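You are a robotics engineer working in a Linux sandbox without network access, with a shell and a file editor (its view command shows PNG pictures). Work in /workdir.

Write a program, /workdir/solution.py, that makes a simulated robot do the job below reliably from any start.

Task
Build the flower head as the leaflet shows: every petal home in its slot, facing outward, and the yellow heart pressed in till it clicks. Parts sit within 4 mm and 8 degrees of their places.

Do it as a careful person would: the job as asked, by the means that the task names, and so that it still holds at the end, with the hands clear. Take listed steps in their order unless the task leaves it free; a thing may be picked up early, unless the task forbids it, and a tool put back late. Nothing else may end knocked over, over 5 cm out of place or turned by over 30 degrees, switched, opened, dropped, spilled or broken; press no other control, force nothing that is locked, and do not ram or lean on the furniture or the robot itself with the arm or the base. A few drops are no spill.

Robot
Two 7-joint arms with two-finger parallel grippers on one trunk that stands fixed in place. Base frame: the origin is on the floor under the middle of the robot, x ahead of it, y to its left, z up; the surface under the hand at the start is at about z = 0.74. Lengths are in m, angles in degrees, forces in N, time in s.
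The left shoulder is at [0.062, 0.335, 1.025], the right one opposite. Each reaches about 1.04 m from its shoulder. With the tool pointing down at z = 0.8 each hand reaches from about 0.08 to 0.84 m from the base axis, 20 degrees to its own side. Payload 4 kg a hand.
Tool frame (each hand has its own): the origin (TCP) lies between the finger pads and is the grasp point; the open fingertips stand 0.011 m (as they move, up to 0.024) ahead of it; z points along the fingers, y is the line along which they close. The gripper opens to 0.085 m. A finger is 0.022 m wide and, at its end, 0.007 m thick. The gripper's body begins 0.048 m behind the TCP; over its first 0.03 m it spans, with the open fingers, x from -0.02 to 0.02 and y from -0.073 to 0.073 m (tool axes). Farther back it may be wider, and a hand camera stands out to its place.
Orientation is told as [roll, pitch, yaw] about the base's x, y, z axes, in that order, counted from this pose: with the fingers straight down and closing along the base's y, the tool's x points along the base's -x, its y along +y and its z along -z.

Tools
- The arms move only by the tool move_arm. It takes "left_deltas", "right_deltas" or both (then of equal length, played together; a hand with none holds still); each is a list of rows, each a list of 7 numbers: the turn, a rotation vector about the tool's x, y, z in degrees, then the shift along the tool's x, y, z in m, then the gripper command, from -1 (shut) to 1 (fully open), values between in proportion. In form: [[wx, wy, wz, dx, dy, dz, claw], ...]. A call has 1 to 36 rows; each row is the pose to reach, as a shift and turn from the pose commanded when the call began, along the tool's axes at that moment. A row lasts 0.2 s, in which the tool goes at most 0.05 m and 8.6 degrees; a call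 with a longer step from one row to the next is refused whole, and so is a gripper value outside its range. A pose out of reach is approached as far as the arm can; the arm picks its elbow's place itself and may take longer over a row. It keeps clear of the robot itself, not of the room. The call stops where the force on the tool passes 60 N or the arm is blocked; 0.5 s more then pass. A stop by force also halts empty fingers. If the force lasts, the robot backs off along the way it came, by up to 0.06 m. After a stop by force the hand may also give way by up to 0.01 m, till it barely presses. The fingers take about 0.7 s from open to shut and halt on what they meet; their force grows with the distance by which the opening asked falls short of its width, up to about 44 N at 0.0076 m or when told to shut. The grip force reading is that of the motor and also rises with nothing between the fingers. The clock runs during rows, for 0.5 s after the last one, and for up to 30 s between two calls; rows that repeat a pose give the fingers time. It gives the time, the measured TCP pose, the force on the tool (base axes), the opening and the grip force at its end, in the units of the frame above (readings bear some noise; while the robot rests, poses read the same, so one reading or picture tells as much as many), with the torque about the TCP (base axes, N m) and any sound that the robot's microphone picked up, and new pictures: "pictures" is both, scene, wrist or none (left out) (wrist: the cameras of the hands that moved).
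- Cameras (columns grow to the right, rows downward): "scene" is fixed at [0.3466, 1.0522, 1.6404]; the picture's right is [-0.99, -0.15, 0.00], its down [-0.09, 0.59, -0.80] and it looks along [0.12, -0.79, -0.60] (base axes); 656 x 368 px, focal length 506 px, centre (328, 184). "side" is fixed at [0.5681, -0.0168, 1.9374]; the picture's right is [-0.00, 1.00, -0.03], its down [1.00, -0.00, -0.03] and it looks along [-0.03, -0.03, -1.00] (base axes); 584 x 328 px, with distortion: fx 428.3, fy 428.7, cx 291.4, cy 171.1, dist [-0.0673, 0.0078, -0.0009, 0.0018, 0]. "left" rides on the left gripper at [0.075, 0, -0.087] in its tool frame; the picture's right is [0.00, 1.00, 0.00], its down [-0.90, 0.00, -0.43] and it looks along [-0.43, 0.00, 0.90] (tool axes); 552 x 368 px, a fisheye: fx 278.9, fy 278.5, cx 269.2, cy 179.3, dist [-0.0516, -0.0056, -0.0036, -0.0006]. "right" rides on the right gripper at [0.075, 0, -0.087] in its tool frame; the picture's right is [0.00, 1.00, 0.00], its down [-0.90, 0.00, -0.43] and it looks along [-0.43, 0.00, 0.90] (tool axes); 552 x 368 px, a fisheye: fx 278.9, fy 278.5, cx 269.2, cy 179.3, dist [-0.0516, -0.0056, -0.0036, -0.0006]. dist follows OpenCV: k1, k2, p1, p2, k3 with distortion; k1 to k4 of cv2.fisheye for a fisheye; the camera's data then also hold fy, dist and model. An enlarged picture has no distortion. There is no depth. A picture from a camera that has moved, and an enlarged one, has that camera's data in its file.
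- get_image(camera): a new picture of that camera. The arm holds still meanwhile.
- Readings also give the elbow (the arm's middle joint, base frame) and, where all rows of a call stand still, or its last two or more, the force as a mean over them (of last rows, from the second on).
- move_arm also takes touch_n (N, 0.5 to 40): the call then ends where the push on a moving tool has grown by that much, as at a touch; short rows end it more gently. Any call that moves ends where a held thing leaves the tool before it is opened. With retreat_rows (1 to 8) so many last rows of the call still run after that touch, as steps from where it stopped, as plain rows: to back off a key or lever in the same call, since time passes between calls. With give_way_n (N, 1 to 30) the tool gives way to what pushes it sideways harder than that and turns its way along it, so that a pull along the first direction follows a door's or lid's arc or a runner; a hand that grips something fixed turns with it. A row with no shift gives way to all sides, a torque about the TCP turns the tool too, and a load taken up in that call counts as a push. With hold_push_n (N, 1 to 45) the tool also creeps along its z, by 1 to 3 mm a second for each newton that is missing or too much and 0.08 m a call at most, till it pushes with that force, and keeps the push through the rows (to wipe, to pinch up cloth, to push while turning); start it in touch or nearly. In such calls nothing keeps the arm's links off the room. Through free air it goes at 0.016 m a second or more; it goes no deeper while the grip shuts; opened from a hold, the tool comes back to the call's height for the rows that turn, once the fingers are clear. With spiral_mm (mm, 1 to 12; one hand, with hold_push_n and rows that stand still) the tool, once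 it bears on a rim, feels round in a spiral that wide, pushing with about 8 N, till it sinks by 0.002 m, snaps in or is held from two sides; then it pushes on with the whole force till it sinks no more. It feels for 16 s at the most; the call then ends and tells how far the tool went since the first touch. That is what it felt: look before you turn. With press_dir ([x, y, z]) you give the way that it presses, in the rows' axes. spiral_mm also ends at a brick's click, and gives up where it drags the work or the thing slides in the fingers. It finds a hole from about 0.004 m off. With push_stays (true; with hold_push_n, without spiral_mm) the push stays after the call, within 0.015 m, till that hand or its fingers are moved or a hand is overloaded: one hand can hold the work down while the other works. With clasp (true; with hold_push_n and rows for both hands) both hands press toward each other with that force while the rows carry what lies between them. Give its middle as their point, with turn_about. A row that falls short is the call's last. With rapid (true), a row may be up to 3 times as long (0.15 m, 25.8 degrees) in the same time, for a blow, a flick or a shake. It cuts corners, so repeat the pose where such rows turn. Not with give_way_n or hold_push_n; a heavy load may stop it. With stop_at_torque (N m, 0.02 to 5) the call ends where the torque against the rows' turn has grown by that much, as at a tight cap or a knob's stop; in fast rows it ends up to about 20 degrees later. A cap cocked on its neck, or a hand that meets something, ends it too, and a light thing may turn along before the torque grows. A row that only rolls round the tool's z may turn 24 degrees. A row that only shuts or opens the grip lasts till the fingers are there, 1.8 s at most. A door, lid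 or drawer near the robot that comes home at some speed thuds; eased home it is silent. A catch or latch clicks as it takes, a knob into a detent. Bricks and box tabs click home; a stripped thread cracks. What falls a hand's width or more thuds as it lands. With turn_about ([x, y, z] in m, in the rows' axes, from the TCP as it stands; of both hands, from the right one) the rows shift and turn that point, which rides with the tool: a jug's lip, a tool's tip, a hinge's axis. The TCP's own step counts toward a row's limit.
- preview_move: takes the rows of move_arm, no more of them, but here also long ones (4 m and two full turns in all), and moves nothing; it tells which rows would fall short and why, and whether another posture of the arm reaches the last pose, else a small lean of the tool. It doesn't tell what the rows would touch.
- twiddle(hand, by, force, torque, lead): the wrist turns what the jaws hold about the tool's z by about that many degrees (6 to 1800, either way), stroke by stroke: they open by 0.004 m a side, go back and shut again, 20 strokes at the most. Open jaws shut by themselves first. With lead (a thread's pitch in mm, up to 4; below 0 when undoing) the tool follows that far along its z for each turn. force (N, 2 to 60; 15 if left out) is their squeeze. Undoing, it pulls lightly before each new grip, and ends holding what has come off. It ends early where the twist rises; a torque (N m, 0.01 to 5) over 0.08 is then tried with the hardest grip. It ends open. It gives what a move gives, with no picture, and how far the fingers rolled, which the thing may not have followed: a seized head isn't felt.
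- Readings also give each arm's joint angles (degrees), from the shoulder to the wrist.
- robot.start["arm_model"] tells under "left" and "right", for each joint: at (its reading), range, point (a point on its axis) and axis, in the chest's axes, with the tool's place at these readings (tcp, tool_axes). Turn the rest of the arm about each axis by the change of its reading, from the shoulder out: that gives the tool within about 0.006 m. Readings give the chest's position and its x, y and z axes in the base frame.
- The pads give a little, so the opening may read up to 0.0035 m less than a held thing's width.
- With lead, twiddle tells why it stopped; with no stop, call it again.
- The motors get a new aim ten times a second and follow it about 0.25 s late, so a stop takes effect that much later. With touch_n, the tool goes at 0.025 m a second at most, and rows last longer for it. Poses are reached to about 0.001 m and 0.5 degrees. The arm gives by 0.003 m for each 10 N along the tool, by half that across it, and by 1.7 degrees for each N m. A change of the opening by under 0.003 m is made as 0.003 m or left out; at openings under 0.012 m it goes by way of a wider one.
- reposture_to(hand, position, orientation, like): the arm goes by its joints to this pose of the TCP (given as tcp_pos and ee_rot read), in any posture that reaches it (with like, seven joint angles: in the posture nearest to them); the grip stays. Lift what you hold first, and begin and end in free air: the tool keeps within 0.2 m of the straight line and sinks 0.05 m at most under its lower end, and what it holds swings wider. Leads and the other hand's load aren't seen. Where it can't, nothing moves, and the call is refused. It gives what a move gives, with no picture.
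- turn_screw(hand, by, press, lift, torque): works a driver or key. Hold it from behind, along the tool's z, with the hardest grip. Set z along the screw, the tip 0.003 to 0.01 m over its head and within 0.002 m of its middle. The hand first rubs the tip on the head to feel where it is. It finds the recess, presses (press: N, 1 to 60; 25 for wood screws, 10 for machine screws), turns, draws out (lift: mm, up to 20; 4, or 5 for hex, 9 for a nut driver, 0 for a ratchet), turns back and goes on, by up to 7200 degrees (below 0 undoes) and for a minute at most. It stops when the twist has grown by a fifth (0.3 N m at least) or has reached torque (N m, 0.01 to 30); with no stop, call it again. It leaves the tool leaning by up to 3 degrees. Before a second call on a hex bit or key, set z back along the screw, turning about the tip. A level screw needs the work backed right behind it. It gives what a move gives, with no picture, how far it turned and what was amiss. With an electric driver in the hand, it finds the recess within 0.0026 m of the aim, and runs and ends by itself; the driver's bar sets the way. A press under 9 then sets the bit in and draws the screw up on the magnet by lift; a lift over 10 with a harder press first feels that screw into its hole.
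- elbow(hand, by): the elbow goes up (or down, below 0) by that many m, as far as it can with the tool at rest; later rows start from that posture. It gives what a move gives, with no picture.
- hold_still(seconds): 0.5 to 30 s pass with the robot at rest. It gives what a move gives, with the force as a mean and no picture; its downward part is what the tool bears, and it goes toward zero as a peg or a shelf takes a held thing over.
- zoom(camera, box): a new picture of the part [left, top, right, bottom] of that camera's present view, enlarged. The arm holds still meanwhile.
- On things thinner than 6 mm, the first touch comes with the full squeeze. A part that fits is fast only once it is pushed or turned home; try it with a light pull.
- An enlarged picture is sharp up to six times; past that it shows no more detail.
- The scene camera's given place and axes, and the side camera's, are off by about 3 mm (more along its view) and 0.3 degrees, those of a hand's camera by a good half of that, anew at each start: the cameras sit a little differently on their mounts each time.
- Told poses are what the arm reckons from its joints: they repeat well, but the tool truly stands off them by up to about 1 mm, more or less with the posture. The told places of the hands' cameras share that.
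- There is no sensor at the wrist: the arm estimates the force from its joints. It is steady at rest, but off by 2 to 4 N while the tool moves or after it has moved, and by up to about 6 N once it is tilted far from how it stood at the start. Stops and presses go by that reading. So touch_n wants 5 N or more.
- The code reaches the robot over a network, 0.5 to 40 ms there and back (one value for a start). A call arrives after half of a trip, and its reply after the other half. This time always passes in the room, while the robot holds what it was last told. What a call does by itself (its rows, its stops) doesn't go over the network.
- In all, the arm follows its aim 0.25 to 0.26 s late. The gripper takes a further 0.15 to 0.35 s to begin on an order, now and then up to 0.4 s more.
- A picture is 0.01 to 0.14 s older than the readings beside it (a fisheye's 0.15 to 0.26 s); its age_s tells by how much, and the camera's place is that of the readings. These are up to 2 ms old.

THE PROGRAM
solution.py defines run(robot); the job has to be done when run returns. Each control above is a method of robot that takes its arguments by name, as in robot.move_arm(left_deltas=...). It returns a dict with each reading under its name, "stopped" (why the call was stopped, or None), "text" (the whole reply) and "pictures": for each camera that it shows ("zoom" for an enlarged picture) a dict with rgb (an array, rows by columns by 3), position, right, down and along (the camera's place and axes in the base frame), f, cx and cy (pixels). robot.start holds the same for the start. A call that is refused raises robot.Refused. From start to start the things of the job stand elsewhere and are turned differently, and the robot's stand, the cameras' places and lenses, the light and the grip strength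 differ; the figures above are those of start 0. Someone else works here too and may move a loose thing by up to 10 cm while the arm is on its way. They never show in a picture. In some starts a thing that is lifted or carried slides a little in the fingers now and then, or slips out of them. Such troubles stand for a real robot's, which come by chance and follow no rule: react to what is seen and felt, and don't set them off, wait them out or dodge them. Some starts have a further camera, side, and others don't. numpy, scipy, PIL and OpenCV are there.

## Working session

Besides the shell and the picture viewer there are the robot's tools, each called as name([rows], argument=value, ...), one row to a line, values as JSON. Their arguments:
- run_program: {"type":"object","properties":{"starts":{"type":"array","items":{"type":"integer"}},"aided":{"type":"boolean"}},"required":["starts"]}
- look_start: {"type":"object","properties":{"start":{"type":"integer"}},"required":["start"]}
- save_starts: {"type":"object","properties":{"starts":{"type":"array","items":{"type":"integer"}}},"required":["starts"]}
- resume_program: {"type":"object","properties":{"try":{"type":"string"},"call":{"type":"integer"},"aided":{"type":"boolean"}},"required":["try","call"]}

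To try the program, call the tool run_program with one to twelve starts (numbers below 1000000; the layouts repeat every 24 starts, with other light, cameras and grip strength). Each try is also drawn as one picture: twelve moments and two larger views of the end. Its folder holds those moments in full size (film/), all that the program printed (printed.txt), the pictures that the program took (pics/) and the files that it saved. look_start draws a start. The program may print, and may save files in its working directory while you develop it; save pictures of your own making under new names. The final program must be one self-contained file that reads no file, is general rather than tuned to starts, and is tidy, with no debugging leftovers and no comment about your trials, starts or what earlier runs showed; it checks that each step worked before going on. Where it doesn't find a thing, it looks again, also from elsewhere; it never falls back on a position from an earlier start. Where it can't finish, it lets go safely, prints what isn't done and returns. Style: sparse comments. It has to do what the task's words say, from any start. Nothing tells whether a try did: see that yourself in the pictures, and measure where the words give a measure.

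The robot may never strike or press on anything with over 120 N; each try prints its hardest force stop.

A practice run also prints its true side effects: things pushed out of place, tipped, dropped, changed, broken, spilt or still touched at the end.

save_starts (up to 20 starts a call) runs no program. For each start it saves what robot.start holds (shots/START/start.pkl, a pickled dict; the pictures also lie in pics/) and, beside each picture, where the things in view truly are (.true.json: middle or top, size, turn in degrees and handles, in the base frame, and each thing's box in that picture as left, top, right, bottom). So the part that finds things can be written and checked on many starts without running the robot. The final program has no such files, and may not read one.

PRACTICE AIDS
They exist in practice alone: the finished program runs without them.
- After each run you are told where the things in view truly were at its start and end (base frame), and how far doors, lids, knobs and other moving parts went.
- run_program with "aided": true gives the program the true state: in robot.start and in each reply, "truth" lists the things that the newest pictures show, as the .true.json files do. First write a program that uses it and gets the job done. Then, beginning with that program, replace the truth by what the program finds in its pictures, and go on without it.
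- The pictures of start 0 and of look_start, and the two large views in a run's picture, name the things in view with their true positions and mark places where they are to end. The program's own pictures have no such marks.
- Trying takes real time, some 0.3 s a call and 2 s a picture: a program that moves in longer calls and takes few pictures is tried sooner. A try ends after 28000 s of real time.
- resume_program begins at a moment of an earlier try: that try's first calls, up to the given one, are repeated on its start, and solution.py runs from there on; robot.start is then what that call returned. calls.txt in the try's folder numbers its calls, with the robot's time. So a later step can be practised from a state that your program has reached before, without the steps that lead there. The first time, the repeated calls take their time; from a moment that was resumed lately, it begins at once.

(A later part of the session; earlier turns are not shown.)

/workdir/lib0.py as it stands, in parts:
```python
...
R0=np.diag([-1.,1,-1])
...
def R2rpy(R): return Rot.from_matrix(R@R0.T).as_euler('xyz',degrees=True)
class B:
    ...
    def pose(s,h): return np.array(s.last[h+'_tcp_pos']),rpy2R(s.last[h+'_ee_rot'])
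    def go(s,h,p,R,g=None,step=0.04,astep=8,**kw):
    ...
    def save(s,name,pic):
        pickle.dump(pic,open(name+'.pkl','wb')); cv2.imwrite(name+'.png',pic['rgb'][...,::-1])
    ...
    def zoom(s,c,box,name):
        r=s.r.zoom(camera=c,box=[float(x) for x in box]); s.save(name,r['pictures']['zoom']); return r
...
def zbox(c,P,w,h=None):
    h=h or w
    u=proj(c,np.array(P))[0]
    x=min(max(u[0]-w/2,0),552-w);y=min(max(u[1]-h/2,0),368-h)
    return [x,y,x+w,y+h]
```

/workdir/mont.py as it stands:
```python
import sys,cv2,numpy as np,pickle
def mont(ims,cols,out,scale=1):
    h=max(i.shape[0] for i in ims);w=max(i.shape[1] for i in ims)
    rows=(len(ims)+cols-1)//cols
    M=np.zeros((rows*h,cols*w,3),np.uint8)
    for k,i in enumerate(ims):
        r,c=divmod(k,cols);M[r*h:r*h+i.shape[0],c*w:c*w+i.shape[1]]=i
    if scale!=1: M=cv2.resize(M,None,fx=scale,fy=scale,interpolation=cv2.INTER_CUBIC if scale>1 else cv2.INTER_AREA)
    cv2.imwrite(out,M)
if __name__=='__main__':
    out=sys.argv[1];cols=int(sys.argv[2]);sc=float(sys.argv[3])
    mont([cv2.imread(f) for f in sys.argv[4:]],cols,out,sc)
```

View /workdir/runs/003_start0/film.png

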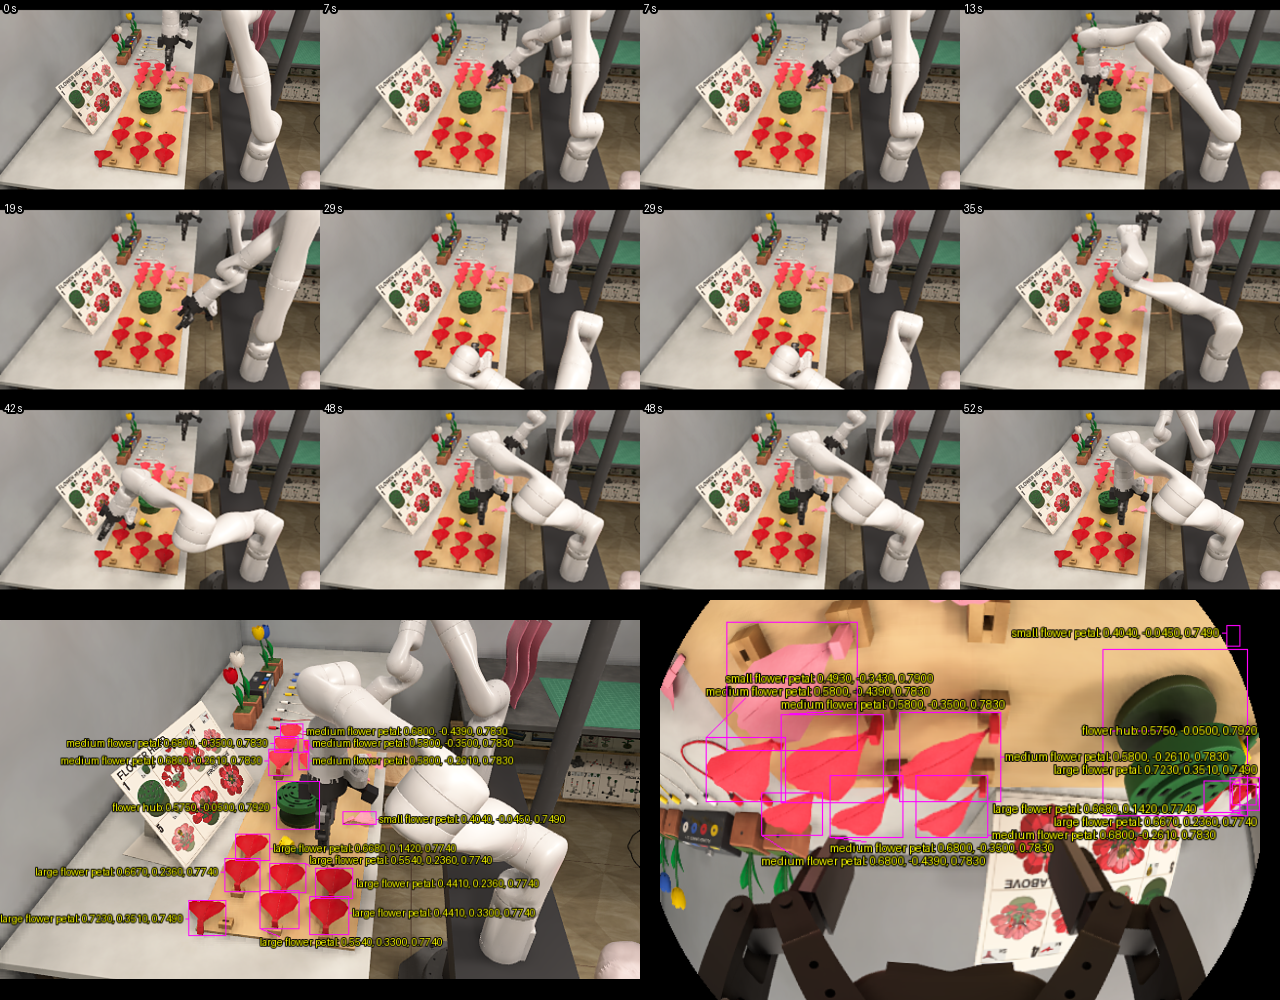

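```bash
cd /workdir; cat > kin0.py <<'E'
import numpy as np,pickle
from scipy.spatial.transform import Rotation as Rot
np.set_printoptions(precision=4,suppress=True,linewidth=150)
def fk(m,q):
    R=np.eye(3);t=np.zeros(3);P=[];A=[]
    for i in range(7):
        p=np.array(m['point'][i]);a=np.array(m['axis'][i]);a=a/np.linalg.norm(a)
        P.append(R@p+t);A.append(R@a)
        Ri=Rot.from_rotvec(a*np.radians(q[i]-m['at'][i])).as_matrix()
        t=t+R@(p-Ri@p);R=R@Ri
    return np.array(P),np.array(A),R@m['tcp']+t,R@np.array(m['tool_axes']).T
for s in (0,1,2,3):
    st=pickle.load(open(f'shots/{s}/start.pkl','rb'))
    print(s,st['chest position'],st['chest axes'],st['left_tcp_pos'],st['left_ee_rot'],st['left_joint angles'],st['right_tcp_pos'],st['right_ee_rot'],st['right_joint angles'])
    if s<2:
      for h in ('left','right'):
        P,A,t,R=fk(st['arm_model'][h],np.zeros(7));print(np.c_[P,A],t,'\n',R)
st=pickle.load(open(f'shots/0/start.pkl','rb'))
for q,p in (([31.0, 63.8, -16.3, 20.0, 14.8, 96.9, 143.4],[0.6327, -0.0501, 0.9417]),([106.2, -94.4, 77.1, 97.5, 55.8, 86.1, 154.4],[0.4665, 0.4112, 0.8425]),([144.7, -85.7, 90.5, 122.1, 83.2, 42.5, 94.6],[0.4264, 0.0305, 0.8347])):
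    print(fk(st['arm_model']['left'],q)[2]+st['chest position']-p)
E
python3 kin0.py
```

```text
0 [0.0001, -0.0001, 1.0247] [[1.0, 0.0004, 0.0], [-0.0004, 1.0, 0.0], [0.0, 0.0, 1.0]] [0.4553, 0.063, 1.1049] [0.0, 0.0, 0.0] [21.9, 24.3, -20.4, 66.3, 8.2, 90.8, 139.5] [0.4173, -0.3484, 1.0745] [0.0, 0.0, 0.0] [116.3, -38.9, 75.8, 95.7, 37.7, 94.3, 139.0]
[[ 0.06    0.33   -0.1284  0.      0.     -1.    ]
 [ 0.06    0.3354  0.     -0.      1.      0.    ]
 [ 0.06    0.3417  0.2104 -0.0001  0.0001  1.    ]
 [ 0.06    0.3354  0.4207 -0.0001  1.      0.    ]
 [ 0.0599  0.329   0.6292 -0.     -0.      1.    ]
 [ 0.0599  0.3289  0.7351  0.      1.      0.0001]
 [ 0.06    0.3286  0.9026  0.0001 -0.      1.    ]] [0.06   0.3287 1.0446] 
 [[-1.      0.      0.0001]
 [-0.     -1.     -0.    ]
 [ 0.0001 -0.      1.    ]]
[[ 0.06   -0.33   -0.1284  0.      0.      1.    ]
 [ 0.06   -0.3354  0.      0.0001  1.      0.    ]
 [ 0.06   -0.3418  0.2104  0.0001  0.     -1.    ]
 [ 0.06   -0.3354  0.4208  0.0001  1.     -0.    ]
 [ 0.06   -0.329   0.6292  0.0001 -0.0001 -1.    ]
 [ 0.06   -0.3288  0.7351  0.      1.     -0.0001]
 [ 0.06   -0.3287  0.9026  0.0001 -0.     -1.    ]] [ 0.06   -0.3287  1.0446] 
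 [[-1.      0.     -0.0001]
 [-0.     -1.      0.    ]
 [-0.0001  0.      1.    ]]
1 [-0.0, -0.0001, 1.025] [[1.0, 0.0004, 0.0], [-0.0004, 1.0, 0.0], [0.0, 0.0, 1.0]] [0.4386, 0.1384, 1.1344] [-0.1, -0.1, 0.0] [9.8, 16.8, -24.6, 71.9, 6.9, 92.5, 146.9] [0.4019, -0.2224, 1.1082] [0.0, -0.1, 0.0] [-38.3, 18.8, -75.7, 87.0, 18.2, 88.2, 142.8]
[[ 0.06    0.33   -0.1284  0.      0.     -1.    ]
 [ 0.06    0.3354 -0.     -0.      1.      0.    ]
 [ 0.06    0.3417  0.2104 -0.     -0.      1.    ]
 [ 0.06    0.3354  0.4208  0.0001  1.      0.    ]
 [ 0.0601  0.329   0.6292  0.0001  0.      1.    ]
 [ 0.0601  0.3288  0.7351  0.0001  1.     -0.    ]
 [ 0.06    0.3286  0.9025 -0.0001 -0.      1.    ]] [0.0599 0.3286 1.0446] 
 [[-1.      0.     -0.0001]
 [-0.     -1.     -0.    ]
 [-0.0001 -0.      1.    ]]
[[ 0.06   -0.33   -0.1284  0.      0.      1.    ]
 [ 0.06   -0.3353  0.     -0.0001  1.      0.    ]
 [ 0.06   -0.3417  0.2104 -0.     -0.     -1.    ]
 [ 0.06   -0.3355  0.4208 -0.0001  1.      0.    ]
 [ 0.06   -0.329   0.6291  0.0001  0.0001 -1.    ]
 [ 0.06   -0.3289  0.7351 -0.0001  1.      0.    ]
 [ 0.0599 -0.3287  0.9026  0.0002  0.     -1.    ]] [ 0.0598 -0.3287  1.0446] 
 [[-1.      0.0002 -0.0002]
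 [-0.0002 -1.     -0.    ]
 [-0.0002 -0.      1.    ]]
2 [0.0001, 0.0, 1.0248] [[1.0, 0.0004, 0.0], [-0.0004, 1.0, 0.0], [0.0, 0.0, 1.0]] [0.4437, 0.1211, 1.0385] [-0.1, -0.1, 0.2] [1.6, 22.9, -39.6, 84.9, 14.7, 77.4, 137.7] [0.4534, -0.2999, 1.0352] [-0.1, 0.0, 0.0] [-44.7, 31.4, -77.9, 92.4, 31.1, 81.7, 143.8]
3 [0.0001, -0.0, 1.0248] [[1.0, 0.0004, 0.0], [-0.0004, 1.0, 0.0], [0.0, 0.0, 1.0]] [0.4313, 0.1582, 1.109] [0.0, 0.0, 0.0] [8.3, 14.5, -22.0, 79.2, 5.4, 87.3, 150.0] [0.4089, -0.2112, 1.1318] [0.1, -0.1, 0.0] [-22.3, 12.4, -52.1, 81.7, 9.8, 90.5, 151.0]
[0.0003 0.0003 0.0004]
[ 0.0002 -0.0004 -0.0002]
[-0.     -0.0003  0.0001]
```

```bash
cd /workdir; cat >> lib0.py <<'E'
L1,L2,L3=0.4208,0.3143,0.3095
LO=np.array([-175,-126,-175,2,-175,-117,-175.]);HI=np.array([175,126,175,145,175,117,175.])
def zyz(R):
    return np.stack([np.arctan2(R[:,1,2],R[:,0,2]),np.arccos(np.clip(R[:,2,2],-1,1)),np.arctan2(R[:,2,1],-R[:,2,0])],1)
def wrap(a): return (a+180)%360-180
def ik(h,p,R):
    s=1 if h=='left' else -1
    S=np.array([0.06,0.33*s,1.025]);W=p-L3*R[:,2];d=np.linalg.norm(W-S)
    if not 0.25<d<L1+L2-0.004: return np.zeros((0,7)),np.zeros((0,3))
    u=(W-S)/d;a=(d*d+L1*L1-L2*L2)/(2*d);r=np.sqrt(L1*L1-a*a)
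    up=np.array([0,0,1.])-u*u[2];up/=np.linalg.norm(up);sd=np.cross(up,u)*s
    psi=np.radians(np.arange(-90,91,5))
    E=S+a*u+r*(np.outer(np.cos(psi),up)+np.outer(np.sin(psi),sd))
    z=(E-S)/L1;z2=(W-E)/L2;y=np.cross(z,z2);y/=np.linalg.norm(y,axis=1)[:,None]
    Ru=np.stack([np.cross(y,z),y,z],2);Rf=np.stack([np.cross(y,z2),y,z2],2)
    A=np.degrees(zyz(Ru));C=np.degrees(zyz(Rf.transpose(0,2,1)@R@np.diag([-1.,-1,1])))
    q4=np.degrees(np.arccos((z*z2).sum(1)))[:,None]
    fl=lambda X:X*[1,-1,1]+[180,0,180]
    Q=np.concatenate([np.c_[a_,q4,c_] for a_ in (A,fl(A)) for c_ in (C,fl(C))])
    return wrap(Q*[-s,1,s,1,s,1,s]),np.tile(E,(4,1))
def best_q(h,p,R,q0=None):
    Q,E=ik(h,p,R)
    if not len(Q): return None,1e9
    m=np.minimum(Q-LO,HI-Q)
    c=(np.maximum(0,25-m)**2).sum(1)/100+np.maximum(0,1.25-E[:,2])*30+np.maximum(0,20-np.abs(Q[:,[1,5]])).sum(1)/10+(Q[:,1]<0)*1+(Q[:,5]<0)*2+np.abs(Q[:,2])/100
    if q0 is not None: c+=np.abs(Q-q0).max(1)/200
    c[(m.min(1)<6)|(E[:,2]<1.0)]=1e9
    i=c.argmin();return Q[i],c[i]
def _repo(s,h,p,R):
    q,c=best_q(h,np.array(p),R,np.array(s.last[h+'_joint angles']))
    s.last=s.r.reposture_to(hand=h,position=[float(x) for x in p],orientation=[float(x) for x in R2rpy(R)],like=[float(x) for x in q])
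    print('repo',np.round(q),c,s.last[h+'_joint angles'],np.round((s.pose(h)[0]-p)*1000,1),s.last['time_s'],s.last['stopped'])
    return s.last
B.repo=_repo
def _view(s,h,t,az,tilt,dist,name,size,off=8,zmin=0.87,roll=None):
    a=-np.array([np.sin(np.radians(tilt))*np.cos(np.radians(az)),np.sin(np.radians(tilt))*np.sin(np.radians(az)),np.cos(np.radians(tilt))])
    best=None
    for ro in (range(0,360,15) if roll is None else [roll]):
        Ra=Rot.align_vectors([a],[[0,0,-1]])[0]*Rot.from_euler('z',ro,degrees=True)*Rot.from_euler('y',off,degrees=True)
        R=Ra.as_matrix()@R0
        p=np.array(t)-a*dist-R@[0.075,0,-0.087]
        pts=p+np.array([[x,y,z] for x in (-.03,.03) for y in (-.07,.07) for z in (0.02,-0.3)]+[[.1,0,-.08]])@R.T
        if pts[:,2].min()<zmin or (pts[:,0]>0.76).any() and pts[pts[:,0]>0.76,2].min()<1.0 and pts[:,1].min()<0.22 and pts[:,1].max()>-0.25: continue
        q,c=best_q(h,p,R); q2,c2=best_q(h,p+[0,0,max(0,0.98-p[2])],R)
        c+=c2
        if best is None or c<best[0]: best=(c,p,R)
    if best is None or best[0]>1e8: print('no view',name);return
    c,p,R=best
    p0,Ra=s.pose(h)
    if p0[2]<0.97: s.go(h,[p0[0],p0[1],0.98],Ra)
    try: s.repo(h,p+[0,0,max(0,0.98-p[2])],R)
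    except s.r.Refused as e: print('refused',name,e);return
    s.go(h,p,R); s.last=s.r.hold_still(seconds=0.5)
    print(name,s.last[h+'_joint angles'],np.round((s.pose(h)[0]-p)*1000,1))
    p,R=s.pose(h)
    C=R@np.array([[0,1,0],[-0.9032,0,-0.4293],[-0.4293,0,0.9032]]).T
    c=dict(s.r.start['pictures'][h]);c.update(position=p+R@[0.075,0,-0.087],right=C[:,0],down=C[:,1],along=C[:,2])
    r=s.r.zoom(camera=h,box=[float(x) for x in zbox(c,t,279*size/dist)])
    pic=r['pictures']['zoom'];pic['tcp']=(p,R);pic['hand']=h;pic['q']=s.last[h+'_joint angles'];s.save(name,pic)
B.view=_view
E
cat > solution.py <<'E'
import sys; sys.path.insert(0,'/workdir')
from lib0 import *
def run(robot):
    b=B(robot)
    b.repo('right',[0.3,-0.55,1.05],R0)
    hub=[0.575,-0.05,0.83]
    for ro in (0,90,180,270): b.view('left',hub,0,0.01,0.24,f'hubL_r{ro}',0.16,roll=ro)
    for az in (60,120,180,240): b.view('left',hub,az,35,0.27,f'hubL_{az}',0.17)
    b.view('left',[0.575,-0.05,0.79],150,65,0.3,f'hubL_low',0.18,zmin=0.85)
    for nm,t,sz in (('big',[0.441,0.33,0.78],0.125),('bigl',[0.723,0.351,0.765],0.125),('heart',[0.56,0.115,0.765],0.09),('sml',[0.404,-0.045,0.757],0.12)):
        b.view('left',t,0,0.01,0.22,f'{nm}_top',sz,zmin=0.83)
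        for az in range(0,360,45): b.view('left',t,az,45 if az%90 else 55,0.25,f'{nm}_{az}',sz,zmin=0.84)
    b.go('left',[*b.pose('left')[0][:2],1.0],b.pose('left')[1])
    b.repo('left',[0.3,0.55,1.05],R0)
    for ro in (0,90,180,270): b.view('right',hub,0,0.01,0.24,f'hubR_r{ro}',0.16,roll=ro)
    for az in (120,180,240,300): b.view('right',hub,az,35,0.27,f'hubR_{az}',0.17)
    for nm,t,sz in (('med',[0.58,-0.261,0.785],0.12),('sm',[0.493,-0.343,0.79],0.11)):
        b.view('right',t,0,0.01,0.22,f'{nm}_top',sz,zmin=0.85)
        for az in range(0,360,45): b.view('right',t,az,45 if az%90 else 55,0.26,f'{nm}_{az}',sz,zmin=0.85)
E
```

```text
(no output)
```

run_program(starts=[0])

```text
start 0: the program ran to its end; ended at 477 s after 231 calls; force stops 0; side effects: none; picture: runs/004_start0/film.png
truly, at the start (base frame, m): flower hub middle [0.575, -0.05, 0.792], turned -90.0 degrees; large flower petal middle [0.441, 0.33, 0.774], turned -90.0 degrees; large flower petal middle [0.554, 0.33, 0.774], turned -90.0 degrees; large flower petal middle [0.723, 0.351, 0.749], turned -87.0 degrees; large flower petal middle [0.441, 0.236, 0.774], turned -90.0 degrees; large flower petal middle [0.554, 0.236, 0.774], turned -90.0 degrees; large flower petal middle [0.667, 0.236, 0.774], turned -90.0 degrees; large flower petal middle [0.668, 0.142, 0.774], turned -90.0 degrees; medium flower petal middle [0.58, -0.261, 0.783], turned -90.0 degrees; medium flower petal middle [0.58, -0.35, 0.783], turned -90.0 degrees; medium flower petal middle [0.58, -0.439, 0.783], turned -90.0 degrees; medium flower petal middle [0.68, -0.261, 0.783], turned -90.0 degrees; medium flower petal middle [0.68, -0.35, 0.783], turned -90.0 degrees; medium flower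 petal middle [0.68, -0.439, 0.783], turned -90.0 degrees; small flower petal middle [0.404, -0.045, 0.749], turned -163.0 degrees; small flower petal middle [0.493, -0.343, 0.79], turned -90.0 degrees
truly, at the end (base frame, m): flower hub middle [0.575, -0.05, 0.792], turned -90.0 degrees; large flower petal middle [0.441, 0.33, 0.774], turned -90.0 degrees; large flower petal middle [0.554, 0.33, 0.774], turned -90.0 degrees; large flower petal middle [0.723, 0.351, 0.749], turned -87.0 degrees; large flower petal middle [0.441, 0.236, 0.774], turned -90.0 degrees; large flower petal middle [0.554, 0.236, 0.774], turned -90.0 degrees; large flower petal middle [0.667, 0.236, 0.774], turned -90.0 degrees; large flower petal middle [0.668, 0.142, 0.774], turned -90.0 degrees; medium flower petal middle [0.58, -0.261, 0.783], turned -90.0 degrees; medium flower petal middle [0.58, -0.35, 0.783], turned -90.0 degrees; medium flower petal middle [0.58, -0.439, 0.783], turned -90.0 degrees; medium flower petal middle [0.68, -0.261, 0.783], turned -90.0 degrees; medium flower petal middle [0.68, -0.35, 0.783], turned -90.0 degrees; medium flower petal middle [0.68, -0.439, 0.783], turned -90.0 degrees; small flower petal middle [0.404, -0.045, 0.749], turned -163.0 degrees; small flower petal middle [0.493, -0.343, 0.79], turned -90.0 degrees
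0.   56.    6.   87. -136.] 0.416566586147119 [16.9, 42.5, 3.0, 56.3, 3.8, 87.1, -134.9] [-0.4  0.2  0.5] 368.4 None
med_top [16.1, 45.2, 1.7, 64.6, 4.3, 75.9, -136.0] [ 0.4 -0.1 -0.2]
no view med_0
no view med_45
repo [49. 51. 19. 61. 27. 95. 25.] 1.0890113017450354 [48.4, 50.1, 17.4, 61.3, 27.9, 95.2, 24.3] [-0.1  0.3  0.6] 380.2 None
med_90 [48.0, 54.0, 16.7, 64.4, 26.8, 89.9, 20.3] [-0.  -0.5 -0.6]
repo [ 40.  32.   0.  89.  43.  69. 118.] 0.4655686827660587 [39.0, 32.2, -2.0, 89.0, 43.9, 69.6, 116.8] [ 0.2 -0.1  0.3] 388.6 None
med_135 [39.4, 35.9, -1.5, 92.8, 46.1, 64.2, 111.5] [-0.8 -0.  -0.3]
no view med_180
repo [ -26.   24.    0.  104.  -49.   56. -122.] 1.1921597551806207 [-24.8, 23.5, 1.6, 104.3, -49.8, 56.4, -121.3] [-0.3 -0.3 -0.3] 404.3 None
med_225 [-25.9, 28.1, 0.2, 108.1, -54.5, 50.8, -112.9] [ 0.   0.1 -0. ]
repo [-26.  45.   0.  71. -41.  90. -54.] 0.3325848689541809 [-26.9, 44.6, -1.0, 70.8, -40.5, 89.9, -54.2] [-0.4 -0.1 -0.5] 411.3 None
med_270 [-26.7, 47.6, -0.8, 74.4, -40.7, 84.3, -50.2] [-0.2  0.2  0.4]
no view med_315
repo [   7.   31.    0.   78.    5.   78. -143.] 0.4432829461126336 [8.0, 30.4, 2.2, 78.4, 3.9, 77.4, -142.2] [ 0.4 -0.6 -0.3] 419.3 None
sm_top [8.4, 34.2, 2.7, 84.8, 3.7, 67.5, -142.3] [-0.7  0.1  0.1]
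no view sm_0
repo [ 30.  51.  25.  55.   6. 106.   8.] 3.0239601874644384 [29.6, 49.9, 23.5, 55.9, 7.2, 106.1, 7.3] [-0.3 -0.1 -0.1] 430.5 None
sm_45 [29.6, 51.6, 22.6, 59.2, 6.5, 101.5, 6.4] [-0.4  0.3  0.3]
repo [43. 34.  0. 93. 39. 87. -9.] 0.1868427329144115 [42.4, 34.3, 0.1, 93.1, 38.5, 87.2, -8.6] [-0.2 -0.3  0.3] 435.5 None
sm_90 [42.7, 40.1, 0.4, 96.2, 39.1, 80.5, -14.4] [ 0.6  0.3 -0.3]
repo [ 42.  21.   0. 110.  46.  65. 124.] 0.662278849032971 [41.3, 21.0, -0.4, 109.6, 46.4, 64.8, 124.0] [ 0.3 -0.6  0. ] 445.8 None
sm_135 [42.1, 26.7, 0.2, 113.5, 50.2, 58.8, 115.7] [-0.   0.4 -0. ]
no view sm_180
repo [ -42.   21.    0.  109.  -45.   64. -110.] 1.166344710055143 [-42.5, 20.6, -0.1, 108.8, -44.4, 64.3, -110.1] [-0.2 -0.2  0.1] 461.2 None
sm_225 [-43.0, 25.0, -0.4, 112.4, -47.7, 58.8, -103.7] [-0.3 -0.1  0.1]
repo [-42.  37.   0.  87. -37.  90.  -8.] 0.5040527549170014 [-43.3, 36.9, -1.4, 87.0, -36.0, 89.5, -9.0] [ 0.2 -0.1 -0.2] 469.9 None
sm_270 [-43.1, 41.3, -1.4, 89.7, -35.9, 83.9, -4.6] [0.1 0.5 0.4]
repo [-32.  52. -24.  52.  -5. 109.  -6.] 3.2410228086012993 [-30.8, 52.9, -22.7, 51.0, -5.7, 109.3, -5.3] [-0.1  0.5 -0.3] 475.1 None
sm_315 [-31.2, 54.3, -22.2, 54.8, -5.1, 104.1, -3.5] [ 0.2 -0.8  0.8]
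```

```bash
cd /workdir; cat runs/004_start0/printed.txt | cut -c1-220
```

```text
repo [  28.   20.   93.  103.  -21.   79. -111.] 2.1746254782981973 [32.9, 18.7, 97.8, 104.1, -18.8, 79.2, -110.8] [0.4 0.5 0.4] 13.3 None
no view hubL_r0
repo [28. 41.  0. 60. -7. 76. 63.] 0.3801044565110061 [26.9, 40.9, -2.4, 59.6, -5.4, 75.8, 62.5] [ 0.1 -0.1 -0.3] 17.8 None
hubL_r90 [26.6, 40.9, -2.7, 60.7, -5.7, 74.5, 62.9] [-0.   0.   0.7]
repo [ 43.  37.   0.  67.   6.  71. -44.] 0.5369051354927131 [42.8, 37.1, 0.4, 66.3, 5.2, 70.8, -43.8] [ 0.  -0.3  0.3] 25.7 None
hubL_r180 [43.1, 37.1, 0.6, 67.8, 5.6, 69.1, -44.2] [ 0.3  0.1 -0.2]
no view hubL_r270
repo [  5.  49.   0.  57. -39.  88.  75.] 0.5941064332049372 [3.2, 49.3, -3.6, 56.7, -36.4, 87.5, 73.6] [-0.3  0.   0.1] 34.2 None
hubL_60 [3.6, 51.0, -2.2, 59.6, -37.6, 84.4, 76.4] [ 0.1  0.2 -0.1]
repo [  7.  24.   0. 105. -56.  44. 139.] 0.32731528540055893 [5.6, 23.8, -1.9, 104.8, -54.6, 43.9, 138.2] [-0.1 -0.2  0.1] 40.7 None
hubL_120 [4.0, 26.9, -4.1, 107.6, -59.1, 39.5, 144.5] [-0.1  0.6  0.3]
repo [ 49.  29.   0.  81.  25.  54. 119.] 0.39875050322005945 [48.5, 29.3, -0.9, 80.7, 25.2, 54.4, 118.6] [ 0.  -0.4  0.1] 48.0 None
hubL_180 [49.0, 29.4, -0.6, 80.7, 25.9, 54.6, 118.1] [0.3 0.3 0.2]
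repo [59. 48.  0. 51. 30. 90.  0.] 0.588258076098161 [59.2, 48.1, 0.8, 51.4, 29.7, 89.7, 1.1] [0.2 0.3 0.1] 56.4 None
hubL_240 [59.5, 48.2, 1.0, 51.3, 29.9, 89.9, 0.4] [-0.3 -0.   0. ]
no view hubL_low
repo [ -9.  24.  -0.  89.  -5.  74. 146.] 0.7275752709360608 [-10.8, 24.1, -2.1, 88.8, -3.9, 73.5, 145.0] [-0.3  0.  -0.2] 66.2 None
big_top [-11.2, 29.3, -2.8, 96.1, -3.7, 61.1, 145.5] [ 0.2 -0.5  0.2]
no view big_0
repo [-33.  43. -21.  70.  -8. 100.  -2.] 1.6279768708828795 [-32.9, 43.6, -19.8, 69.2, -8.6, 100.4, -1.4] [-0.  -0.1 -0.1] 77.3 None
big_45 [-32.7, 46.8, -19.0, 73.4, -7.7, 93.4, 0.6] [ 0.1 -0.2  0.5]
repo [-42.  32.   0.  95. -35.  88. -21.] 0.1293136346246381 [-41.7, 32.4, 0.6, 94.8, -34.9, 88.0, -21.1] [0.2 0.2 0.3] 82.3 None
big_90 [-41.7, 38.2, 0.6, 98.4, -35.4, 80.3, -15.5] [-0.  -0.4  0. ]
repo [ -48.   18.    0.  115.  -45.   67. -119.] 0.6879625875512508 [-46.1, 17.8, 2.5, 114.8, -45.0, 67.4, -118.0] [0.1 0.2 0.2] 90.8 None
big_135 [-46.6, 25.9, 2.0, 120.3, -50.3, 58.2, -106.9] [-0.7 -0.8 -0.2]
no view big_180
repo [ 48.  18.   0. 115.  45.  67. 119.] 1.3814625875512507 [46.1, 18.1, -2.2, 114.8, 45.2, 67.1, 118.1] [-0.3  0.2 -0.4] 106.3 None
big_225 [46.2, 25.9, -1.7, 119.6, 49.8, 58.1, 108.0] [-0.2 -0.2  0.2]
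repo [38. 37.  0. 86. 34. 92. 56.] 0.31158531879500045 [37.6, 37.1, -0.6, 85.8, 34.2, 92.1, 56.0] [-0.1 -0.7  0.1] 113.2 None
big_270 [37.2, 42.2, -0.8, 89.5, 34.4, 84.8, 51.4] [-0.2  0.9  0.2]
repo [ 37.  44.  28.  70.   5. 100.   5.] 1.1559493147000575 [35.4, 42.8, 24.9, 70.6, 6.7, 99.9, 4.0] [-0.2  0.3  0.1] 119.4 None
big_315 [35.8, 46.5, 25.3, 74.4, 4.7, 93.2, 3.1] [-0.  -0.2  0.4]
repo [-9. 43.  0. 56. -7. 77. 55.] 0.254392362884504 [-9.4, 42.6, 0.0, 56.3, -6.8, 76.4, 55.7] [-0.3 -0.2 -0.2] 125.6 None
bigl_top [-9.7, 46.7, -0.6, 65.6, -6.8, 63.4, 57.1] [-0.1  0.1 -0.2]
no view bigl_0
no view bigl_45
no view bigl_90
repo [-21.  27.   0.  98. -51.  43. -36.] 0.457149756923302 [-21.1, 26.9, 0.2, 98.6, -51.8, 43.2, -35.5] [ 0.1  0.1 -0.3] 134.4 None
bigl_135 [-24.1, 33.9, -4.4, 103.4, -60.3, 34.8, -22.5] [-0.9 -0.2  0.3]
repo [  21.   23.   38.  119. -105.   23.  -89.] 0.6446779226160531 [19.9, 21.0, 36.2, 119.9, -104.8, 21.7, -88.4] [-0.4 -0.4  0.4] 140.8 None
bigl_180 [24.9, 35.6, 46.5, 125.0, -126.1, 38.1, -71.6] [ 0.1  0.8 -0.1]
repo [ 23.  42.   0.  71.  44.  65. 136.] 1.1192615478343404 [23.6, 41.5, 0.8, 71.1, 43.0, 64.4, 136.1] [ 0.  -0.3  0.3] 156.1 None
bigl_225 [24.1, 46.4, 2.0, 76.5, 45.9, 56.5, 129.0] [-0.2  0.4  0.1]
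no view bigl_270
no view bigl_315
repo [ 14.  42.   0.  57.  -7.  85. 122.] 0.2508203935506325 [13.3, 42.0, -0.7, 57.3, -6.4, 84.9, 122.1] [ 0.3 -0.3  0.5] 162.3 None
heart_top [12.7, 45.9, -1.8, 67.2, -5.9, 71.2, 123.3] [-0.5  0.5 -0.1]
no view heart_0
repo [-13.  55. -30.  49. -11.  99. -11.] 1.5100411022728781 [-12.6, 55.1, -28.0, 48.6, -11.9, 99.6, -10.4] [-0.  -0.   0.4] 173.1 None
heart_45 [-13.3, 58.9, -26.8, 55.3, -10.9, 90.5, -6.4] [-0.2  0.1 -0.2]
repo [-12.  33.   0.  93. -50.  72. -40.] 0.22018183524104143 [-12.6, 33.2, -0.1, 93.3, -49.6, 72.2, -39.3] [0.2 0.1 0.2] 178.8 None
heart_90 [-13.2, 40.5, -1.1, 97.3, -52.3, 64.9, -30.6] [-0.5 -0.   0.2]
repo [  -5.   17.    0.  114.  -57.   41. -131.] 0.7143618070768787 [-4.4, 17.2, 0.9, 114.4, -57.4, 40.8, -129.9] [-0.3  0.4  0.1] 187.0 None
heart_135 [-7.7, 26.1, -3.6, 119.6, -72.2, 33.2, -110.5] [0.  0.4 0.2]
refused heart_180 it found no way there; nothing moved
repo [ 52.  44.   0.  67.  38.  84. 116.] 1.235024659055756 [51.3, 43.6, -1.2, 67.2, 39.0, 83.9, 115.6] [ 0.1  0.3 -0.3] 203.0 None
heart_225 [51.2, 48.3, -1.3, 72.7, 40.2, 76.1, 109.8] [-0.7  0.4  0.1]
no view heart_270
no view heart_315
repo [ 40.  41.   0.  59.  -5.  86. 141.] 0.22267941216258388 [39.2, 40.8, -1.1, 59.6, -4.5, 85.6, 140.6] [ 0.2  0.4 -0.2] 208.8 None
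sml_top [38.5, 45.7, -2.4, 69.2, -3.6, 71.4, 141.0] [-0.1 -0.1  0. ]
no view sml_0
repo [ 17.  34.   0.  84. -36.  80. -22.] 0.8087621988053694 [17.3, 34.5, 0.2, 83.7, -35.8, 80.2, -21.4] [ 0.6  0.6 -0.1] 221.0 None
sml_45 [16.9, 40.1, -0.6, 89.5, -37.3, 70.6, -15.1] [-0.6 -1.   0.4]
repo [  9.  22.   0. 114. -60.  57. -72.] 0.2503359949513175 [8.7, 21.8, 0.3, 114.1, -60.3, 57.6, -72.0] [-0.1 -0.1  0.1] 227.1 None
sml_90 [7.0, 32.4, -2.0, 119.1, -69.9, 49.9, -55.0] [ 0.  -0.3  0.1]
repo [ 125.   23.   89.  129.  -67.   23. -108.] 2.354233985415187 [129.3, 20.9, 94.0, 131.2, -64.4, 22.9, -108.0] [-0.1  0.3 -0.3] 236.5 None
sml_135 [109.6, 28.2, 72.5, 138.2, -110.1, 23.7, -65.9] [-0.   0.2  0.5]
repo [ 86.  22.   0. 114.  59.  58.  55.] 0.8661854416598149 [86.1, 21.6, 0.7, 113.8, 58.6, 57.8, 55.8] [-0.3  0.5  0. ] 251.0 None
sml_180 [87.4, 32.2, 2.5, 118.8, 68.2, 50.5, 38.7] [ 0.9 -0.  -0.2]
repo [73. 42.  0. 68. 32. 89. 56.] 0.227073085220726 [72.7, 42.3, -0.8, 68.1, 32.5, 89.6, 55.7] [-0.4 -0.3 -0.4] 257.2 None
sml_225 [72.5, 46.4, -1.0, 73.6, 33.1, 81.2, 50.3] [ 0.4 -0.3  0.7]
no view sml_270
no view sml_315
repo [  28.   20.   93.  103.  -21.   79. -111.] 1.7641254782981974 [33.0, 19.0, 98.5, 104.3, -19.2, 79.2, -110.3] [0.  0.  0.1] 269.4 None
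repo [ 24.  63.  -5.  15.   1. 110. 154.] 7.12949618127871 [23.7, 62.6, -3.4, 15.2, -0.6, 109.4, 154.1] [0.3 0.  0. ] 283.4 None
hubR_r0 [23.7, 61.7, -3.5, 18.3, -0.4, 107.2, 154.6] [-0.6  0.2  0.3]
repo [  37.   51.    0.   39.    6.   95. -127.] 1.4738749314745836 [37.6, 51.4, 3.3, 38.7, 3.8, 94.7, -125.4] [-0.1 -0.4  0.6] 300.0 None
hubR_r90 [37.7, 51.4, 3.2, 39.9, 3.9, 93.4, -125.2] [-0.1  0.5 -0.3]
repo [ 34.  29.   0.  82.   5.  63. -36.] 0.4442937282131926 [34.1, 28.6, -0.4, 81.6, 5.6, 63.3, -36.6] [ 0.1 -0.1 -0.3] 307.0 None
hubR_r180 [33.6, 29.0, -0.6, 81.9, 4.9, 62.8, -36.1] [0.2 0.3 0.4]
repo [19. 35. -0. 70. -8. 72. 74.] 0.548189864498964 [18.4, 35.0, -0.4, 70.2, -7.7, 72.5, 73.4] [-0.1 -0.1  0.5] 315.0 None
hubR_r270 [18.4, 34.9, -0.5, 71.8, -7.6, 70.5, 73.6] [-0.  -0.2 -0.6]
repo [ 62.  47.   0.  62.  37.  90. -81.] 0.7751507500251025 [62.8, 46.6, 1.4, 62.1, 36.3, 89.9, -80.9] [-0.4  0.6 -0.2] 325.3 None
hubR_120 [62.6, 48.5, 1.6, 64.3, 35.9, 86.7, -83.5] [ 0.1 -0.7  0.3]
repo [ 41.  20.   0.  95.  24.  46. 125.] 1.0284704850308792 [37.9, 20.5, -3.5, 95.2, 26.0, 46.3, 123.7] [ 0.  -0.   0.1] 338.8 None
hubR_180 [38.0, 20.5, -3.5, 95.1, 26.3, 46.5, 124.0] [0.  0.1 0.1]
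repo [  10.   25.    0.   89.  -30.   54. -143.] 1.3358330545190724 [11.0, 25.3, 1.7, 89.2, -30.8, 54.0, -142.6] [-0.2  0.2 -0.3] 354.7 None
hubR_240 [10.3, 25.5, 1.4, 89.0, -31.4, 54.4, -141.6] [ 0.2 -0.5  0.3]
repo [ 10.  43.   0.  57. -26.  89. -53.] 0.4442267404230843 [9.6, 42.9, -0.1, 56.6, -26.1, 88.8, -52.8] [ 0.3 -0.  -0.6] 361.7 None
hubR_300 [9.5, 42.9, -0.1, 56.5, -26.1, 88.9, -52.9] [ 0.4 -0.3  0.4]
repo [  16.   42.    0.   56.    6.   87. -136.] 0.416566586147119 [16.9, 42.5, 3.0, 56.3, 3.8, 87.1, -134.9] [-0.4  0.2  0.5] 368.4 None
med_top [16.1, 45.2, 1.7, 64.6, 4.3, 75.9, -136.0] [ 0.4 -0.1 -0.2]
no view med_0
no view med_45
repo [49. 51. 19. 61. 27. 95. 25.] 1.0890113017450354 [48.4, 50.1, 17.4, 61.3, 27.9, 95.2, 24.3] [-0.1  0.3  0.6] 380.2 None
med_90 [48.0, 54.0, 16.7, 64.4, 26.8, 89.9, 20.3] [-0.  -0.5 -0.6]
repo [ 40.  32.   0.  89.  43.  69. 118.] 0.4655686827660587 [39.0, 32.2, -2.0, 89.0, 43.9, 69.6, 116.8] [ 0.2 -0.1  0.3] 388.6 None
med_135 [39.4, 35.9, -1.5, 92.8, 46.1, 64.2, 111.5] [-0.8 -0.  -0.3]
no view med_180
repo [ -26.   24.    0.  104.  -49.   56. -122.] 1.1921597551806207 [-24.8, 23.5, 1.6, 104.3, -49.8, 56.4, -121.3] [-0.3 -0.3 -0.3] 404.3 None
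med_225 [-25.9, 28.1, 0.2, 108.1, -54.5, 50.8, -112.9] [ 0.   0.1 -0. ]
repo [-26.  45.   0.  71. -41.  90. -54.] 0.3325848689541809 [-26.9, 44.6, -1.0, 70.8, -40.5, 89.9, -54.2] [-0.4 -0.1 -0.5] 411.3 None
med_270 [-26.7, 47.6, -0.8, 74.4, -40.7, 84.3, -50.2] [-0.2  0.2  0.4]
no view med_315
repo [   7.   31.    0.   78.    5.   78. -143.] 0.4432829461126336 [8.0, 30.4, 2.2, 78.4, 3.9, 77.4, -142.2] [ 0.4 -0.6 -0.3] 419.3 None
sm_top [8.4, 34.2, 2.7, 84.8, 3.7, 67.5, -142.3] [-0.7  0.1  0.1]
no view sm_0
repo [ 30.  51.  25.  55.   6. 106.   8.] 3.0239601874644384 [29.6, 49.9, 23.5, 55.9, 7.2, 106.1, 7.3] [-0.3 -0.1 -0.1] 430.5 None
sm_45 [29.6, 51.6, 22.6, 59.2, 6.5, 101.5, 6.4] [-0.4  0.3  0.3]
repo [43. 34.  0. 93. 39. 87. -9.] 0.1868427329144115 [42.4, 34.3, 0.1, 93.1, 38.5, 87.2, -8.6] [-0.2 -0.3  0.3] 435.5 None
sm_90 [42.7, 40.1, 0.4, 96.2, 39.1, 80.5, -14.4] [ 0.6  0.3 -0.3]
repo [ 42.  21.   0. 110.  46.  65. 124.] 0.662278849032971 [41.3, 21.0, -0.4, 109.6, 46.4, 64.8, 124.0] [ 0.3 -0.6  0. ] 445.8 None
sm_135 [42.1, 26.7, 0.2, 113.5, 50.2, 58.8, 115.7] [-0.   0.4 -0. ]
no view sm_180
repo [ -42.   21.    0.  109.  -45.   64. -110.] 1.166344710055143 [-42.5, 20.6, -0.1, 108.8, -44.4, 64.3, -110.1] [-0.2 -0.2  0.1] 461.2 None
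sm_225 [-43.0, 25.0, -0.4, 112.4, -47.7, 58.8, -103.7] [-0.3 -0.1  0.1]
repo [-42.  37.   0.  87. -37.  90.  -8.] 0.5040527549170014 [-43.3, 36.9, -1.4, 87.0, -36.0, 89.5, -9.0] [ 0.2 -0.1 -0.2] 469.9 None
sm_270 [-43.1, 41.3, -1.4, 89.7, -35.9, 83.9, -4.6] [0.1 0.5 0.4]
repo [-32.  52. -24.  52.  -5. 109.  -6.] 3.2410228086012993 [-30.8, 52.9, -22.7, 51.0, -5.7, 109.3, -5.3] [-0.1  0.5 -0.3] 475.1 None
sm_315 [-31.2, 54.3, -22.2, 54.8, -5.1, 104.1, -3.5] [ 0.2 -0.8  0.8]
```

```bash
cd /workdir/runs/004_start0; python3 ../../mont.py ../../v/a.png 6 0.55 big_*.png bigl_*.png med_*.png sm_*.png;  python3 ../../mont.py ../../v/b.png 6 0.55 sml_*.png heart_*.png hubL*.png; ls big_*.png bigl_*.png med_*.png sm_*.png sml_*.png heart_*.png hubL*.png | tr '\n' ' '
```

```text
big_135.png big_225.png big_270.png big_315.png big_45.png big_90.png big_top.png bigl_135.png bigl_180.png bigl_225.png bigl_top.png heart_135.png heart_225.png heart_45.png heart_90.png heart_top.png hubL_120.png hubL_180.png hubL_240.png hubL_60.png hubL_r180.png hubL_r90.png med_135.png med_225.png med_270.png med_90.png med_top.png sm_135.png sm_225.png sm_270.png sm_315.png sm_45.png sm_90.png sm_top.png sml_135.png sml_180.png sml_225.png sml_45.png sml_90.png sml_top.png 
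```

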